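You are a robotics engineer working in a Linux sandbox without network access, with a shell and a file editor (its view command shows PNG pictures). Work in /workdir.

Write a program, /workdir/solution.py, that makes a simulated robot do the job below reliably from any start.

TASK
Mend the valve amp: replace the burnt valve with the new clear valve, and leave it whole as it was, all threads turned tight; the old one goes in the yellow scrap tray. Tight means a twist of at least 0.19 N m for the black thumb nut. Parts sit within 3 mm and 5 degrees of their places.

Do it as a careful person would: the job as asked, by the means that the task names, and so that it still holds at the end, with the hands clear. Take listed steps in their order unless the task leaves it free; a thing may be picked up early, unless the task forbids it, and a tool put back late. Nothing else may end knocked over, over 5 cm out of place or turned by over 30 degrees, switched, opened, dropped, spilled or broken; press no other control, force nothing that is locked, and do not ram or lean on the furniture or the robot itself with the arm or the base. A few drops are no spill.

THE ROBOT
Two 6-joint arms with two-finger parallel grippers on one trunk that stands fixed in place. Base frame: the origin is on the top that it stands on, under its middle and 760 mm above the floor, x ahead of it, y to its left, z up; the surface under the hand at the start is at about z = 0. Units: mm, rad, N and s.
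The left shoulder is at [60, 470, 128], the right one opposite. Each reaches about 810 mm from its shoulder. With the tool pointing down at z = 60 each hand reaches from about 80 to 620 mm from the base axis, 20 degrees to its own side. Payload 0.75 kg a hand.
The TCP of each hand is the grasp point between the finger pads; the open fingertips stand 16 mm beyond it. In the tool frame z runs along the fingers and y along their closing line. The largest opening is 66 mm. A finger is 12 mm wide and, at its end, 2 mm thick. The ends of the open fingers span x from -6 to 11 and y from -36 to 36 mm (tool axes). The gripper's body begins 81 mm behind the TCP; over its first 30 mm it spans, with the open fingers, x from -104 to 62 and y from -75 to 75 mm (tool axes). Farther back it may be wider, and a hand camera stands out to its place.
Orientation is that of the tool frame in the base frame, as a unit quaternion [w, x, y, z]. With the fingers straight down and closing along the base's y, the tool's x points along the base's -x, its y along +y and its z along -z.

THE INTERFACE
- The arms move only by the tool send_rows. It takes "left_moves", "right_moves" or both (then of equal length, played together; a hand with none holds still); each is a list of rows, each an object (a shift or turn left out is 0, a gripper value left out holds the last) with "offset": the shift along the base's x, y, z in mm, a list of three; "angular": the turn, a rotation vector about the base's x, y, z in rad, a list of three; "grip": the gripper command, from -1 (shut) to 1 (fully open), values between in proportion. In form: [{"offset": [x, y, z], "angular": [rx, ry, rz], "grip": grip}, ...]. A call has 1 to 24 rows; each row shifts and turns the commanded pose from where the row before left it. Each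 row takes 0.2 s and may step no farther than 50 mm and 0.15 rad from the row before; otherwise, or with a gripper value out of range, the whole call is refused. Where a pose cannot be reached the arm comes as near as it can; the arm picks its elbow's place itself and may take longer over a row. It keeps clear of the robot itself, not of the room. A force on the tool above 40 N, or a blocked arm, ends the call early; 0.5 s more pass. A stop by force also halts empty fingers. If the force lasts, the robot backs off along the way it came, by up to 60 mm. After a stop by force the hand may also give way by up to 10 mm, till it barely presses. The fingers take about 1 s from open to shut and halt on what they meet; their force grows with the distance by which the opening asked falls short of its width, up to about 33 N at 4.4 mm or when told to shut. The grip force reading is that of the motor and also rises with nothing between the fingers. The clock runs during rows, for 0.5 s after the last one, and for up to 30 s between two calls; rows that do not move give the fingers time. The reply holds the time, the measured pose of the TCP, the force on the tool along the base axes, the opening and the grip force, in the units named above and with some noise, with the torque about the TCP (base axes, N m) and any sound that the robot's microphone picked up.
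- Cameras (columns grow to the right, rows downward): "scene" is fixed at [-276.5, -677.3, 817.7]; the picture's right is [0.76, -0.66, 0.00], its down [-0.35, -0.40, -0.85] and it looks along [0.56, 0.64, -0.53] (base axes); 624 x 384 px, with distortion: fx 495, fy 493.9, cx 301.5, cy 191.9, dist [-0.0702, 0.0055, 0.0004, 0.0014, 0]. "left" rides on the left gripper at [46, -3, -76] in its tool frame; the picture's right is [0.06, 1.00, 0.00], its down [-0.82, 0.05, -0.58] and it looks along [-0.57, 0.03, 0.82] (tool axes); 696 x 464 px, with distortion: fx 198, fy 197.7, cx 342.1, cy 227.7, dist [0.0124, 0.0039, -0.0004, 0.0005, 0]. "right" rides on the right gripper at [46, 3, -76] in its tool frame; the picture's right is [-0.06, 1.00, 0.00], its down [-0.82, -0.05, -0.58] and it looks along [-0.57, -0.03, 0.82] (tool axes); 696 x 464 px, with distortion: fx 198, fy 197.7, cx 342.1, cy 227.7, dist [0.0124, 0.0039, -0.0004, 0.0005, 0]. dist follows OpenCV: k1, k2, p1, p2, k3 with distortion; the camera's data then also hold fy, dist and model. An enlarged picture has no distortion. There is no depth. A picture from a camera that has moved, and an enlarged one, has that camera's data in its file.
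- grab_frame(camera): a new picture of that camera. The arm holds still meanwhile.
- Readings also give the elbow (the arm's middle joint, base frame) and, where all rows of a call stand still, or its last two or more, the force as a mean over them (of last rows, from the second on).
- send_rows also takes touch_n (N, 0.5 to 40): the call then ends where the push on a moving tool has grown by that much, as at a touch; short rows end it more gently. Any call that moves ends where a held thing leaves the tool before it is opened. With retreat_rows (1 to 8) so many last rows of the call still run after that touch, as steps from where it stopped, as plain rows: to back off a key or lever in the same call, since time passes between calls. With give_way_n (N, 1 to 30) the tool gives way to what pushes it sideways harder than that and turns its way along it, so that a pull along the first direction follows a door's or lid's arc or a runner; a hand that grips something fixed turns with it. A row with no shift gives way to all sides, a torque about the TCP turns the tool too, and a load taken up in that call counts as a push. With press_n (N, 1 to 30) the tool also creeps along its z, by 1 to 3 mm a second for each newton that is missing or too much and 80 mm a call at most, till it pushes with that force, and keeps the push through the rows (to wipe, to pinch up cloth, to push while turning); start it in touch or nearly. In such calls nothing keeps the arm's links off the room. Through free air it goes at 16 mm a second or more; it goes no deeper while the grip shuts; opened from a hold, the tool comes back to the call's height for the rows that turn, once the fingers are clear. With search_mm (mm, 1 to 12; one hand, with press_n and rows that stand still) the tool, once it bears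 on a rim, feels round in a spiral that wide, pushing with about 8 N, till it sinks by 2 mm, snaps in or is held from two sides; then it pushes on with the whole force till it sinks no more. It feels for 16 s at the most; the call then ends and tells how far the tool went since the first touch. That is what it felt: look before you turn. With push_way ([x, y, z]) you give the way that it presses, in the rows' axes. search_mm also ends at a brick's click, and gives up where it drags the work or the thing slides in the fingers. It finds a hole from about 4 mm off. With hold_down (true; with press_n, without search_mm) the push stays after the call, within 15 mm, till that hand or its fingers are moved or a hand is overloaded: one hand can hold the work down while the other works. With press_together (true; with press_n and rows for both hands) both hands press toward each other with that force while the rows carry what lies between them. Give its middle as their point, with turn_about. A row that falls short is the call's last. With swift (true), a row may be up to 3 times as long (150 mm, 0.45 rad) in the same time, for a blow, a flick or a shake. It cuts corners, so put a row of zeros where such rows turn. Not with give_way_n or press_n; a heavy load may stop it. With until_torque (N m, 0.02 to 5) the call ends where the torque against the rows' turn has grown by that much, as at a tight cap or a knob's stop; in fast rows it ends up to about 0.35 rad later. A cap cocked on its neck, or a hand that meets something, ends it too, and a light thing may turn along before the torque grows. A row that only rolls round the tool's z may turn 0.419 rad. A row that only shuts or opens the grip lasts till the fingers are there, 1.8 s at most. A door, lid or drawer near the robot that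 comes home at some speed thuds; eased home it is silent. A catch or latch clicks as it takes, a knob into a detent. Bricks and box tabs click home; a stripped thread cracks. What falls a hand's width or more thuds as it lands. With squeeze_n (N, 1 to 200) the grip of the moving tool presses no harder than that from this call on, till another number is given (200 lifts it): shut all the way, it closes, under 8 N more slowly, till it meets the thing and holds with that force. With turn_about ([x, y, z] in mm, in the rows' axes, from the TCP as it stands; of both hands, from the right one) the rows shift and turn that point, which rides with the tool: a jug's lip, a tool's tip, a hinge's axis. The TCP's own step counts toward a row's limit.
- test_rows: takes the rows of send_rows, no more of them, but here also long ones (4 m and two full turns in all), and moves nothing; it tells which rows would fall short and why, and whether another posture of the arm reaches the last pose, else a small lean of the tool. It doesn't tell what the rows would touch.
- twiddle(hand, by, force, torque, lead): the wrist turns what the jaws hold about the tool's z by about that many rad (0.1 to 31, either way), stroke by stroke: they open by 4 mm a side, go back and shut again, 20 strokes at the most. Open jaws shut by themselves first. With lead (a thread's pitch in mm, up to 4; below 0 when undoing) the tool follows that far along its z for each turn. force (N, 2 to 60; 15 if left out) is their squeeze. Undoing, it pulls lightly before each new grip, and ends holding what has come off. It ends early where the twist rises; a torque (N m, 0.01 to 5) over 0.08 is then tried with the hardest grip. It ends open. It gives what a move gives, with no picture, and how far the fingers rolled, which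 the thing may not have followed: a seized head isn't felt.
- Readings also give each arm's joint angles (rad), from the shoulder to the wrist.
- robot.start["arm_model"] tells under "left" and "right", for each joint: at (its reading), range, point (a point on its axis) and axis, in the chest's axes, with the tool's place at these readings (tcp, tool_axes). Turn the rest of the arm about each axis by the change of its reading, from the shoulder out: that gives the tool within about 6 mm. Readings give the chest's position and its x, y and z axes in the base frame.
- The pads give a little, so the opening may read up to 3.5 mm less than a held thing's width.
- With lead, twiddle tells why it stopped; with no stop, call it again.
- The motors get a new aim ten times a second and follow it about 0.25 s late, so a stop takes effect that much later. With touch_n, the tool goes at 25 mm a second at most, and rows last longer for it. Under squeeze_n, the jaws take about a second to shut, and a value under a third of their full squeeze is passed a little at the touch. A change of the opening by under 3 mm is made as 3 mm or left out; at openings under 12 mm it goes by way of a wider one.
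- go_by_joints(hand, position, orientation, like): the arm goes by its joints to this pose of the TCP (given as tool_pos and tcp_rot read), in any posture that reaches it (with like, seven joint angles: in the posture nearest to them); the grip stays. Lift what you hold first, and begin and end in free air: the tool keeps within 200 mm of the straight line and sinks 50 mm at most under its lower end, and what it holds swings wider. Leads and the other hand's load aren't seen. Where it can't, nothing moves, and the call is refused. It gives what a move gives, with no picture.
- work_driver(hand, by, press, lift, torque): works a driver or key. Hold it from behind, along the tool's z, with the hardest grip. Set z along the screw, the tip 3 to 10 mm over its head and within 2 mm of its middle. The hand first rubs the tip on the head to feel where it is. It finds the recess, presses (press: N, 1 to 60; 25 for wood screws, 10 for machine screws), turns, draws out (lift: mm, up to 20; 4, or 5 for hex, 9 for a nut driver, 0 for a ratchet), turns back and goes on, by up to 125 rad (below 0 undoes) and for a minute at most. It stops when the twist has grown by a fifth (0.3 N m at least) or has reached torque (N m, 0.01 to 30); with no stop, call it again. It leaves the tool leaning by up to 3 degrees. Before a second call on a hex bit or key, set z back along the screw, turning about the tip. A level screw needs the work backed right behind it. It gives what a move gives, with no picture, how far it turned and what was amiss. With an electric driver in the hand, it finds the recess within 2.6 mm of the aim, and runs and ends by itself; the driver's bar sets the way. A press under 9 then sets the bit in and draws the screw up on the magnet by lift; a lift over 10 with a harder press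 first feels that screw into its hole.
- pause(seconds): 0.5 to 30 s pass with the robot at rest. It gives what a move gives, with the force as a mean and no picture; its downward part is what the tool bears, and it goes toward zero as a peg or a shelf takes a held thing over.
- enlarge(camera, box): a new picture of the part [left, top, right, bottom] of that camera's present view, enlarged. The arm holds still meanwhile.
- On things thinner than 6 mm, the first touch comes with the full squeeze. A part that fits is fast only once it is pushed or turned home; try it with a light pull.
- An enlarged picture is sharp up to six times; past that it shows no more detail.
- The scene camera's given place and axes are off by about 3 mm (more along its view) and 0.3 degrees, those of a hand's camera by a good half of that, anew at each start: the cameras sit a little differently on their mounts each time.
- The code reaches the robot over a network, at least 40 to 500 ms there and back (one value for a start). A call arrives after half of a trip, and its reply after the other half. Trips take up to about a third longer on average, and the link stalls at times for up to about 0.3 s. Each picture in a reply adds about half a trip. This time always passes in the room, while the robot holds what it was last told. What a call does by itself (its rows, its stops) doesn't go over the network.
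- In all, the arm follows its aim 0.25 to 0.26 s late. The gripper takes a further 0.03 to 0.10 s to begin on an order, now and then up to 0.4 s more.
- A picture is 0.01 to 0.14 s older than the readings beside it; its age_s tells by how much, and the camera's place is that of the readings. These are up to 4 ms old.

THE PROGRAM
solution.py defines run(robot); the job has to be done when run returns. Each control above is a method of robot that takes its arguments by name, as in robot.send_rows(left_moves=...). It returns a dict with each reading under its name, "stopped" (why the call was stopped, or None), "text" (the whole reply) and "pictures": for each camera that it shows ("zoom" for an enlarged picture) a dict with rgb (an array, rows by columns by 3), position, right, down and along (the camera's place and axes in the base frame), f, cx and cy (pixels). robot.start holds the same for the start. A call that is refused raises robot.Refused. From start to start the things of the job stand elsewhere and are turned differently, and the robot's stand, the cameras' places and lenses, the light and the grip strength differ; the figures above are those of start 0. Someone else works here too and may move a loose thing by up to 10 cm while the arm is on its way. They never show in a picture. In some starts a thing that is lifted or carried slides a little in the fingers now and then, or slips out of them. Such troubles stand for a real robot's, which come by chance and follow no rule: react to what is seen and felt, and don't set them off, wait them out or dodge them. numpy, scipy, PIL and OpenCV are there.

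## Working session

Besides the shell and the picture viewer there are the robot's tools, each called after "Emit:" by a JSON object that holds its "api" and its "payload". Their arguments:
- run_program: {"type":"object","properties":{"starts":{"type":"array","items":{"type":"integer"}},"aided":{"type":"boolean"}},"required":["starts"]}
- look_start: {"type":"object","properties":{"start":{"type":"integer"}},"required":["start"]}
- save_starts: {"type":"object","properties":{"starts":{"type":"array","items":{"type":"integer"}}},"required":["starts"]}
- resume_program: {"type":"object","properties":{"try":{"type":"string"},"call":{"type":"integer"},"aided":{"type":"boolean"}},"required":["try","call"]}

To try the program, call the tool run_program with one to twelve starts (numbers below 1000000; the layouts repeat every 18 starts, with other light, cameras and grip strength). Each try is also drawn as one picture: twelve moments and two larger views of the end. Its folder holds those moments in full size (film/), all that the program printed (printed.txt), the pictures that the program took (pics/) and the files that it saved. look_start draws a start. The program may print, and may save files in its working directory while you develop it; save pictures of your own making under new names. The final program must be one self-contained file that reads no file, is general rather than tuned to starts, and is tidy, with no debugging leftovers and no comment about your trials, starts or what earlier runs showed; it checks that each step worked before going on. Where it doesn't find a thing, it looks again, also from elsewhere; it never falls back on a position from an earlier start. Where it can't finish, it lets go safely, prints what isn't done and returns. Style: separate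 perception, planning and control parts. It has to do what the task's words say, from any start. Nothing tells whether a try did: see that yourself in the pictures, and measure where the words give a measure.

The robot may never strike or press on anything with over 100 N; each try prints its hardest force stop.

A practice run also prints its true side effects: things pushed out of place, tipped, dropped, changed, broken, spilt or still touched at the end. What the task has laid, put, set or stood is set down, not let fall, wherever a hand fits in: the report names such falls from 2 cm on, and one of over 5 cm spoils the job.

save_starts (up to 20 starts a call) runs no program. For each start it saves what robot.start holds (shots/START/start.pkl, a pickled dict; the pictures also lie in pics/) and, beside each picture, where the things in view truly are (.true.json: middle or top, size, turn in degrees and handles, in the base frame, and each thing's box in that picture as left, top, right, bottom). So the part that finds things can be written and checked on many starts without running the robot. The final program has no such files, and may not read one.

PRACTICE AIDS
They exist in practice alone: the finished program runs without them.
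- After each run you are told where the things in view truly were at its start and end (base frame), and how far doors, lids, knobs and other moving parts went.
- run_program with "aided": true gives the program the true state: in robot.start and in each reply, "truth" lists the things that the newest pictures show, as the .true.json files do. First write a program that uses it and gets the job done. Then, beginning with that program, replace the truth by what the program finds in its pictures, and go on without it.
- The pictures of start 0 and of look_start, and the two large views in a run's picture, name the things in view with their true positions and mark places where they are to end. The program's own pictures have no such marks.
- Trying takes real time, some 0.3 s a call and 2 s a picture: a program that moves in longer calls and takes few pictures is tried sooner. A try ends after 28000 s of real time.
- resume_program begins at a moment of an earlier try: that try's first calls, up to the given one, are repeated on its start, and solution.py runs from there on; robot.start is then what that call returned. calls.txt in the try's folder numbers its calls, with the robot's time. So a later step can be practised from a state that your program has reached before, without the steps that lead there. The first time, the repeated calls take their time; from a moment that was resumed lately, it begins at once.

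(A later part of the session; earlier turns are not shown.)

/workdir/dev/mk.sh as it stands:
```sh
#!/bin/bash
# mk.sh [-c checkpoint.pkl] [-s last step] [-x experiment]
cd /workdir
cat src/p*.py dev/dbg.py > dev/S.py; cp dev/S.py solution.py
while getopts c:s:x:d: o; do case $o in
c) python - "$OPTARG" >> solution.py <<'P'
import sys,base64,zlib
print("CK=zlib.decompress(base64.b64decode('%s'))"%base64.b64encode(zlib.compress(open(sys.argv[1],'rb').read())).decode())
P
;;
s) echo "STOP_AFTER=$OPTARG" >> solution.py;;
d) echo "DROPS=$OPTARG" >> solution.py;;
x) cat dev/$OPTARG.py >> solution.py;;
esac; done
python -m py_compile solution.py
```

View /workdir/v/n.png

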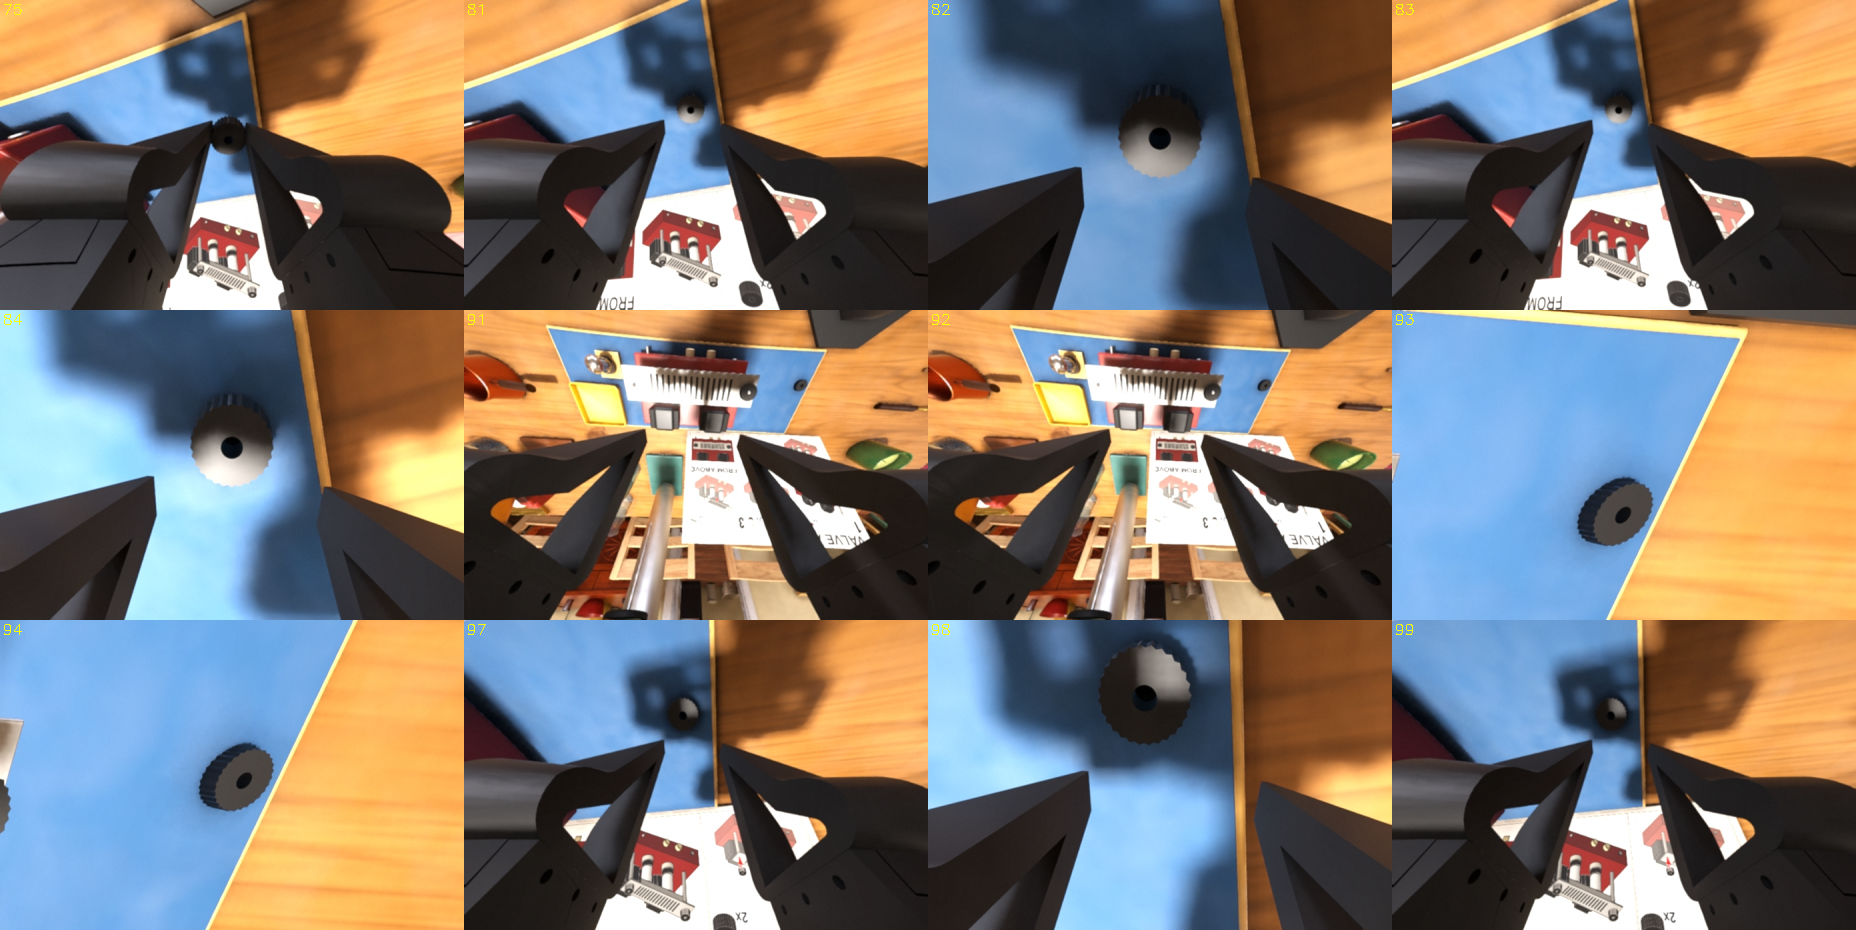

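```bash
cd /workdir && bash dev/mk.sh -s 1 && cat src/p3_perception.py
```

```text
# ======================================================================================
# Perception
# ======================================================================================

def brightness(rgb):
    return rgb.sum(-1) + 45.0


CUES = {
    "blue": lambda c: 3 * (c[..., 2] - c[..., 0]) / brightness(c),
    "warm": lambda c: 3 * (c[..., 0] - c[..., 2]) / brightness(c),
    "red": lambda c: 3 * (c[..., 0] - (c[..., 1] + c[..., 2]) / 2) / brightness(c),
    "light": lambda c: np.log(brightness(c)),
    "dark": lambda c: -np.log(brightness(c)),
}


def hue_within(centre, width, least_saturation, least_value):
    return lambda h, s, v: (abs(wrap(h - centre, 360)) < width) & (s > least_saturation) & (v > least_value)


def dips(layer, share):
    """Where a layer of a picture is below this share of what it is round about."""
    return layer < share * cv2.morphologyEx(layer, cv2.MORPH_CLOSE, np.ones((35, 35), np.uint8))


COLOURS = {
    "red": hue_within(0, 13, 0.4, 0.1),
    "blue": hue_within(210, 30, 0.2, 0.08),
    "warm": hue_within(45, 23, 0.1, 0.15),
    "yellow": hue_within(56, 10, 0.45, 0.3),
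    "glaring": lambda h, s, v: v > 0.9,
    "grey": lambda h, s, v: s * v < 0.22 * v + 0.03,
    "dark": lambda h, s, v: dips(v, 0.65),
    "dull": lambda h, s, v: np.mean([dips(v, 0.65), dips(s, 0.6), dips(s * v, 0.45)], axis=0),
}


class Picture:
    """One picture with its lens. Points are given in the camera's own frame."""

    def __init__(self, data):
        self.rgb = np.asarray(data["rgb"], np.float32)
        self.size = np.array(self.rgb.shape[1::-1])
        self.focal = np.array([data["f"], data.get("fy", data["f"])])
        self.centre = np.array([data["cx"], data["cy"]])
        self.dist = np.array(data.get("dist", np.zeros(5)), float)
        self.pose = axes_frame([data["right"], data["down"], data["along"]], data["position"])
        self.lens = np.eye(4)

    def project(self, points):
        depth = np.maximum(points[..., 2], 1.0)
        x, y = points[..., 0] / depth, points[..., 1] / depth
        k1, k2, p1, p2, k3 = self.dist
        r2 = np.minimum(x * x + y * y, 6.0)
        gain = 1 + r2 * (k1 + r2 * (k2 + r2 * k3))
        bent = np.stack([x * gain + 2 * p1 * x * y + p2 * (r2 + 2 * x * x),
                         y * gain + 2 * p2 * x * y + p1 * (r2 + 2 * y * y)], -1)
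        return bent * self.focal + self.centre

    def shows(self, points, border=4):
        pixels = self.project(points)
        inside = np.all((pixels > border) & (pixels < self.size - 1 - border), axis=-1)
        return inside & (points[..., 2] > 15)

    def colours(self, pixels):
        pixels = pixels.astype(np.float32)
        return cv2.remap(self.rgb, pixels[..., 0], pixels[..., 1], cv2.INTER_LINEAR,
                         borderMode=cv2.BORDER_REPLICATE)

    def mask(self, colour):
        """Where the picture has this colour."""
        smooth = cv2.GaussianBlur(self.rgb, (0, 0), 0.8) / 255
        return COLOURS[colour](*cv2.split(cv2.cvtColor(smooth, cv2.COLOR_RGB2HSV)))

    def find_edges(self, pixels, normals, cue, reach):
        """Searches along each outward normal; gives the way to the best edge, and its strength."""
        steps = np.arange(-reach - 4, reach + 4.01, 0.5)
        lines = pixels[:, None] + steps[:, None] * normals[:, None]
        along = normals[:, None, ::-1] * (-1, 1)
        profile = sum(self.colours(lines + k * along) for k in (-1, 0, 1)) / 3
        change = 2 * gaussian_filter1d(profile, 1.5, axis=1, order=1)
        if cue == "any":
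            strength = 1.7 * norm(change, axis=2) / gaussian_filter1d(brightness(profile), 3, axis=1)
        else:
            strength = -2 * gaussian_filter1d(CUES[cue](profile), 2, axis=1, order=1)
        rows = np.arange(len(pixels))
        best = 8 + np.argmax((strength * np.exp(-0.35 * (steps / reach) ** 2))[:, 8:-8], axis=1)
        slope = np.einsum("nsc,nc->ns", change, profile[rows, best + 4] - profile[rows, best - 4])
        near = best[:, None] + np.arange(-3, 4)
        peak = near[rows, np.argmax(slope[rows[:, None], near], axis=1)]
        before, at, after = (slope[rows, peak + k] for k in (-1, 0, 1))
        fraction = np.clip(0.5 * (before - after) / np.minimum(before - 2 * at + after, -1e-6), -1, 1)
        return steps[peak] + 0.5 * fraction, strength[rows, best]


class Body:
    """A rigid thing whose pose is estimated, relative to the thing that carries it."""

    def __init__(self, name, solids, slot):
        self.name, self.kind, self.solids, self.slot = name, name.split()[-1], solids, slot
        self.parent, self.seat, self.located, self.last_seen = None, np.eye(4), False, np.zeros(3)


class World:
    """One Kalman filter over the arm's reading errors, the camera's mount and all parts' poses."""

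    JOINT_ERROR = np.array([1.5, 1.5, 1.5, 2.5, 2.5, 3.0]) * DEG
    HAND_ERROR = np.array([0.7, 0.7, 0.7, 0.4 * DEG, 0.4 * DEG, 0.4 * DEG])
    MOUNT_ERROR = np.array([2.0, 2.0, 2.0, 0.2 * DEG, 0.2 * DEG, 0.2 * DEG])

    def __init__(self, chain, mount):
        self.chain, self.joints, self.opening = chain, chain.zero, 66.0
        self.roll = mount[0, 0]
        self.state, self.cov = np.zeros(6), np.diag(self.JOINT_ERROR ** 2)
        self.bodies = []
        self.hand, self.camera = self.add("hand", []), self.add("camera", [])
        self.put(self.hand, None, np.eye(4), self.HAND_ERROR)
        self.put(self.camera, self.hand, mount, self.MOUNT_ERROR)

    def add(self, name, solids):
        body = Body(name, solids, slice(len(self.state), len(self.state) + 6))
        self.state, self.cov = np.pad(self.state, (0, 6)), np.pad(self.cov, (0, 6))
        self.bodies.append(body)
        return body

    @property
    def parts(self):
        return [body for body in self.bodies if body.solids and body.located]

    def put(self, body, parent, seat, doubt):
        """Starts a body's estimate anew, at this pose on this parent."""
        body.parent, body.seat, body.located = parent, seat, True
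        self.state[body.slot] = self.cov[body.slot] = self.cov[:, body.slot] = 0
        self.loosen(body, doubt)

    def loosen(self, body, doubt):
        self.cov[body.slot, body.slot] += np.diag(np.square(doubt))

    def snapshot(self):
        return self.state.copy(), self.cov.copy(), [(body.parent, body.seat, body.located) for body in self.bodies]

    def restore(self, snapshot):
        self.state, self.cov = snapshot[0].copy(), snapshot[1].copy()
        for body, placing in zip(self.bodies, snapshot[2]):
            body.parent, body.seat, body.located = placing

    def follow(self, joints, opening):
        """Takes new joint readings; what was known of the hand's local error fades as it moves."""
        kept, slot = np.exp(-norm(joints - self.joints) / 0.3), self.hand.slot
        self.joints, self.opening = joints, opening
        self.state[slot] *= kept
        self.cov[slot] *= kept
        self.cov[:, slot] *= kept
        self.loosen(self.hand, self.HAND_ERROR * np.sqrt(1 - kept ** 2))

    def layout(self, state):
        """Each body's pose, and how it moves with the state."""
        result = {None: (np.eye(4), np.zeros((6, len(state))))}

        def place(body):
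            if body not in result:
                base, sway = place(body.parent)
                sway = sway.copy()
                if body is self.hand:
                    base, sway[:, :6] = self.chain.forward(self.joints + state[:6])
                pose = base @ body.seat @ small(state[body.slot])
                sway[:, body.slot] = twist_map(frame((base @ body.seat)[:3, :3], pose[:3, 3]))
                result[body] = pose, sway
            return result[body]

        for body in self.bodies:
            place(body)
        return result

    def pose(self, body, on=None):
        layout = self.layout(self.state)
        return inverse(layout[on][0]) @ layout[body][0]

    def joints_for(self, pose, near):
        """The joint readings at which the hand truly has this pose, or None."""
        offsets = self.state[:6]
        joints = self.chain.solve(pose @ inverse(small(self.state[self.hand.slot])), near + offsets)
        return None if joints is None else joints - offsets

    def behind_fingers(self, points):
        """Which points (camera frame) lie behind the fingers, at their present opening."""
        x, y = np.moveaxis(points[..., :2] / np.maximum(points[..., 2:], 1.0), -1, 0)
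        across, down = abs(x + self.roll * y), y - self.roll * x + 0.228
        tip = self.opening * 0.0052
        return (down > -0.04 + 0.08 * (across - tip)) & (across > tip * (1 + 1.08 * np.maximum(down, 0)) - 0.035)


class Edges:
    """Points on a solid's outline (in its body's frame), and where the picture shows them."""

    def __init__(self, body, solid, points, pixels, normals, found):
        self.body, self.solid, self.points = body, solid, points
        self.pixels, self.normals, self.found = pixels, normals, found


class Fit:
    """Brings the outlines of the parts onto the edges in a picture of the hand's camera."""

    SPACING = 6.0

    def __init__(self, world, picture):
        self.world, self.picture = world, picture
        self.state, self.cov, self.edges = world.state, world.cov, []

    def outline(self, solid, to_view):
        """Evenly spread points of a solid's silhouette, with their pixels and outward normals."""
        corners = apply(to_view, solid.points)
        if corners[:, 2].max() < 15:
            return None
        eye = inverse(to_view)[:3, 3]
        towards = solid.points - eye
        axis = -solid.facing if solid.planes is None else -solid.planes[np.argmax(solid.planes @ np.r_[eye, 1]), :3]
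        grazing = 0.15 * norm(towards, axis=1).min() if solid.planes is None else 1
        if (towards @ axis).min() < grazing:
            return None
        side = np.cross(axis, np.eye(3)[np.argmin(abs(axis))])
        flat = towards @ np.column_stack([side, np.cross(axis, side)]) / (towards @ axis)[:, None]
        ring = solid.points[ConvexHull(flat).vertices]
        ring = np.vstack([ring, ring[:1]])
        run = np.r_[0, np.cumsum(norm(np.diff(ring, axis=0), axis=1))]
        depth = max(norm(towards, axis=1).min(), 60.0)
        count = int(np.clip(run[-1] * self.picture.focal[0] / depth / self.SPACING, 12, 260))
        at = (np.arange(count) + 0.5) * run[-1] / count
        points, ahead, behind = (np.column_stack([np.interp(at + d, run, c, period=run[-1]) for c in ring.T])
                                 for d in (0, 0.4 * run[-1] / count, -0.4 * run[-1] / count))
        straight = norm(ahead - behind, axis=1) > 0.77 * run[-1] / count
        keep = straight & self.picture.shows(apply(to_view, points))
        pixels, ahead, behind = (self.picture.project(apply(to_view, p[keep])) for p in (points, ahead, behind))
        normals = (ahead - behind)[:, ::-1] * (1, -1)
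        return points[keep], pixels, normals / (norm(normals, axis=1, keepdims=True) + 1e-9)

    def hidden(self, points, layout, margin=0.0):
        """Which of these points (base frame) the fingers or other solids hide from the camera."""
        camera = layout[self.world.camera][0]
        result = self.world.behind_fingers(apply(inverse(camera), points))
        for body in self.world.parts:
            to_body = inverse(layout[body][0])
            eye, ends = apply(to_body, camera[:3, 3]), apply(to_body, points)
            length = norm(ends - eye, axis=1)
            for solid in body.solids:
                if solid.planes is None or not solid.opaque:
                    continue
                height = solid.planes @ np.r_[eye, 1] - margin
                rate = (ends - eye) @ solid.planes[:, :3].T
                cross = -height / np.where(abs(rate) < 1e-9, 1e-9, rate)
                enters = np.where(rate < 0, cross, 0).max(1)
                leaves = np.where(rate >= 0, cross, np.inf).min(1)
                result |= (enters < leaves) & (enters < 1 - (1.5 + 2 * margin) / length)
        return result

    def visible(self, solids):
        """What is in view of the outlines of these (body, solid) pairs: body, solid, points, pixels, normals."""
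        layout = self.world.layout(self.state)
        to_camera = inverse(layout[self.world.camera][0] @ self.picture.lens)
        drawn = [(body, solid, self.outline(solid, to_camera @ layout[body][0])) for body, solid in solids]
        drawn = [(body, solid, outline) for body, solid, outline in drawn if outline and len(outline[0])]
        if not drawn:
            return []
        points = [apply(layout[body][0], outline[0]) for body, _, outline in drawn]
        seen = np.split(~self.hidden(np.vstack(points), layout), np.cumsum([len(each) for each in points])[:-1])
        return [(body, solid, *(values[keep] for values in outline))
                for (body, solid, outline), keep in zip(drawn, seen) if keep.any()]

    def match(self, reach):
        """Looks for the edges of all solids that can't be mistaken within this reach (pixels)."""
        layout, solids = self.world.layout(self.state), []
        for body in self.world.parts:
            for solid in body.solids:
                depth = norm(apply(layout[body][0], solid.points.mean(0)) - layout[self.world.camera][0][:3, 3])
                if solid.cue and reach <= max(2.5, solid.clear * self.picture.focal[0] / depth):
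                    solids.append((body, solid))
        self.edges = []
        for body, solid, points, pixels, normals in self.visible(solids):
            way, strength = self.picture.find_edges(pixels, normals, solid.cue, reach)
            self.edges.append(Edges(body, solid, points, pixels + way[:, None] * normals, normals, strength > 0.04))

    def slide(self, body, reach):
        """Shifts a body's outline sideways by up to reach mm. Gives the best contrast along it, and that shift."""
        steps = np.arange(-reach, reach + 0.1, 1.5)
        shifts = np.stack(np.meshgrid(steps, steps, [0.0]), -1).reshape(-1, 3)
        to_camera = inverse(self.world.pose(self.world.camera) @ self.picture.lens)
        total, count = np.zeros(len(shifts)), 20
        for _, solid, points, _, normals in self.visible([(body, solid) for solid in body.solids if solid.cue]):
            pixels = self.picture.project(apply(to_camera, apply(self.world.pose(body), points) + shifts[:, None]))
            across = normals * self.picture.focal[0] / 300
            inner, outer = self.picture.colours(pixels - across), self.picture.colours(pixels + across)
            contrast = (1.7 * norm(inner - outer, axis=-1) / brightness((inner + outer) / 2) if solid.cue == "any"
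                        else CUES[solid.cue](inner) - CUES[solid.cue](outer))
            total, count = total + np.clip(contrast, 0, 0.4).sum(1), count + len(points)
        return total.max() / count, shifts[np.argmax(total)]

    def misfit(self, edges, layout):
        """The misfit in pixels, its change with the state, and the misfit that is to be expected."""
        (pose, sway), (camera, camera_sway) = layout[edges.body], layout[self.world.camera]
        camera = camera @ self.picture.lens
        points = apply(pose, edges.points)
        seen = apply(inverse(camera), points)
        error = np.sum((self.picture.project(seen) - edges.pixels) * edges.normals, axis=1)
        scale = self.picture.focal[0] / seen[:, 2:]
        pull = scale * np.column_stack([edges.normals, -np.sum(edges.normals * seen[:, :2], axis=1) / seen[:, 2]])
        pull = pull @ camera[:3, :3].T
        slope = np.hstack([pull, np.cross(points, pull)]) @ (sway - camera_sway)
        return error, slope, np.hypot(0.35, 0.15 * norm(pull, axis=1))

    def solve(self, reach):
        prior, cov = self.world.state, self.world.cov
        for _ in range(4 if self.edges else 0):
            layout = self.world.layout(self.state)
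            error, slope, noise = map(np.concatenate, zip(*(self.misfit(e, layout) for e in self.edges)))
            noise = np.maximum(noise, reach / 8)
            weight = np.concatenate([e.found for e in self.edges]) / (1 + (error / noise) ** 2) / (3 * noise) ** 2
            information = slope.T @ (slope * weight[:, None])
            self.cov = np.linalg.solve(np.eye(len(prior)) + cov @ information, cov)
            self.state = prior + self.cov @ (slope.T @ (weight * (slope @ (self.state - prior) - error)))

    def doubt(self):
        """The angle by which the least certain part may lie off its expected place in the view."""
        layout, angles = self.world.layout(self.state), [1.2 * DEG]
        camera, camera_sway = layout[self.world.camera]
        for body in self.world.parts:
            pose, sway = layout[body]
            sway, way = sway - camera_sway, pose[:3, 3] - camera[:3, 3]
            sway = np.cross((sway[:3] + np.cross(sway[3:].T, pose[:3, 3]).T).T, way / (way @ way))
            angles.append(2 * np.sqrt(np.trace(sway.T @ self.cov @ sway)))
        return min(max(angles), 6 * DEG)

    def track(self):
        """Fits from coarse to fine."""
        reach = self.doubt() * self.picture.focal[0]
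        while True:
            self.match(max(round(reach), 2))
            self.solve(reach)
            if reach < 1.5:
                return self
            reach *= 0.55

    def agreement(self, *things):
        """How many outline points of these bodies or solids are in view, and the share that lies on edges."""
        layout, good = self.world.layout(self.state), [np.zeros(0)]
        for edges in self.edges:
            if edges.body in things or edges.solid in things:
                error, _, noise = self.misfit(edges, layout)
                good.append(edges.found & (abs(error) < 2 * noise))
        good = np.concatenate(good)
        return len(good), good.sum() / max(len(good), 1)

    def shows(self, thing, share=0.55):
        count, good = self.agreement(thing)
        return count >= 12 and good >= share

    def score(self, *bodies):
        count, good = self.agreement(*bodies)
        return count * (good - 0.4)

    def accept(self):
        self.world.state, self.world.cov = self.state.copy(), (self.cov + self.cov.T) / 2


class FingerFit(Fit):
    """Brings the outline of the fingers onto the edges in a picture, which tells how the camera sits on the hand."""

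    def doubt(self):
        return 7 * DEG

    def match(self, reach):
        world, layout = self.world, self.world.layout(self.state)
        to_camera, self.edges = inverse(layout[world.camera][0]) @ layout[world.hand][0], []
        for side in (-1, 1):
            for start, end in (FINGER_EDGES + (0, world.opening / 2, 0)) * (1, side, 1):
                points = np.linspace(start, end, 2 + int(norm(end - start) / 2.5))
                pixels = self.picture.project(apply(to_camera, points))
                way = pixels[-1] - pixels[0]
                normals = np.tile(way[::-1] * (-side, side) / norm(way), (len(points), 1))
                ways, strength = self.picture.find_edges(pixels, normals, "dark", reach)
                self.edges.append(Edges(world.hand, None, points, pixels + ways[:, None] * normals, normals,
                                        strength > 0.06))
```

Emit:
{"api": "run_program", "payload": {"starts": [266], "aided": true}}

```text
start 266: the program ran to its end; ended at 146 s after 88 calls; force stops 0; side effects: none; picture: runs/097_start266/film.png
truly, at the start (base frame, mm): red valve amp middle [258.0, 150.0, 88.0], turned -90.0 degrees; steel valve guard middle [240.0, 150.0, 146.0], turned -90.0 degrees; clear valve middle [240.0, 186.0, 103.0], turned -90.0 degrees; clear valve middle [220.0, -35.0, 54.0], turned -90.0 degrees; black thumb nut middle [240.0, 242.0, 158.0], turned -90.0 degrees; black thumb nut middle [240.0, 58.0, 158.0], turned -90.0 degrees; burnt valve middle [240.0, 114.0, 103.0], turned -90.0 degrees; amp scrap top [309.0, -82.0, 15.0], turned -90.0 degrees; valve amp leaflet middle [464.0, 356.0, 133.0], turned -90.0 degrees; music box lid middle [268.0, -630.0, 80.0], turned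 to -0.0 degrees (shut 0.0, open 100.0); coffee mill crank middle [490.0, -383.0, 101.0], turned to 0.0 degrees (shut 0.0, open 360.0); coffee bean jar middle [470.0, -470.0, 50.0], turned -90.0 degrees; coffee pot middle [270.0, -263.0, 45.0], turned 90.0 degrees; music box crank middle [280.0, -657.0, 40.0], turned to 0.0 degrees (shut 0.0, open 360.0); music box middle [270.0, -630.0, 38.0], turned -90.0 degrees; soda stand head middle [530.0, 70.0, 385.0], slid to 0.0 (shut 0.0, open 150.0)
truly, at the end (base frame, mm): red valve amp middle [258.0, 150.0, 88.0], turned -90.0 degrees; steel valve guard middle [240.0, 150.0, 146.0], turned -90.0 degrees; clear valve middle [240.0, 186.0, 103.0], turned -90.0 degrees; clear valve middle [220.0, -35.0, 54.0], turned -90.0 degrees; black thumb nut middle [240.0, 242.0, 158.0], turned -90.0 degrees; black thumb nut middle [221.0, 420.0, 17.0], turned -94.0 degrees; burnt valve middle [240.0, 114.0, 103.0], turned -90.0 degrees; amp scrap top [309.0, -82.0, 15.0], turned -90.0 degrees; valve amp leaflet middle [464.0, 356.0, 133.0], turned -90.0 degrees; repair work board middle [265.0, 150.0, 13.0], turned -90.0 degrees; music box lid middle [268.0, -630.0, 80.0], turned to -0.0 degrees (shut 0.0, open 100.0); coffee mill crank middle [490.0, -383.0, 101.0], turned to 0.0 degrees (shut 0.0, open 360.0); candle snuffer middle [277.0, 763.0, 23.0], turned -92.0 degrees; coffee bean jar middle [470.0, -470.0, 50.0], turned -90.0 degrees; coffee pot middle [270.0, -263.0, 45.0], turned 90.0 degrees; music box crank middle [280.0, -657.0, 40.0], turned to 0.0 degrees (shut 0.0, open 360.0)
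truly, parts that move: music box lid turns from 0 (shut) to 100 (open) degrees: -0 at the start, -0 to -0 on the way, -0 at the end; coffee mill crank turns from 0 (shut) to 360 (open) degrees: 0 at the start, 0 to 0 on the way, 0 at the end; music box crank turns from 0 (shut) to 360 (open) degrees: 0 at the start, 0 to 0 on the way, 0 at the end; soda stand head slides from 0 (shut) to 150 (open) mm: 0 at the start, 0 to 0 on the way, 0 at the end; soda siphon stand gas button slides from 0 (shut) to 6 (open) mm: -0 at the start, -0 to -0 on the way, -0 at the end
```

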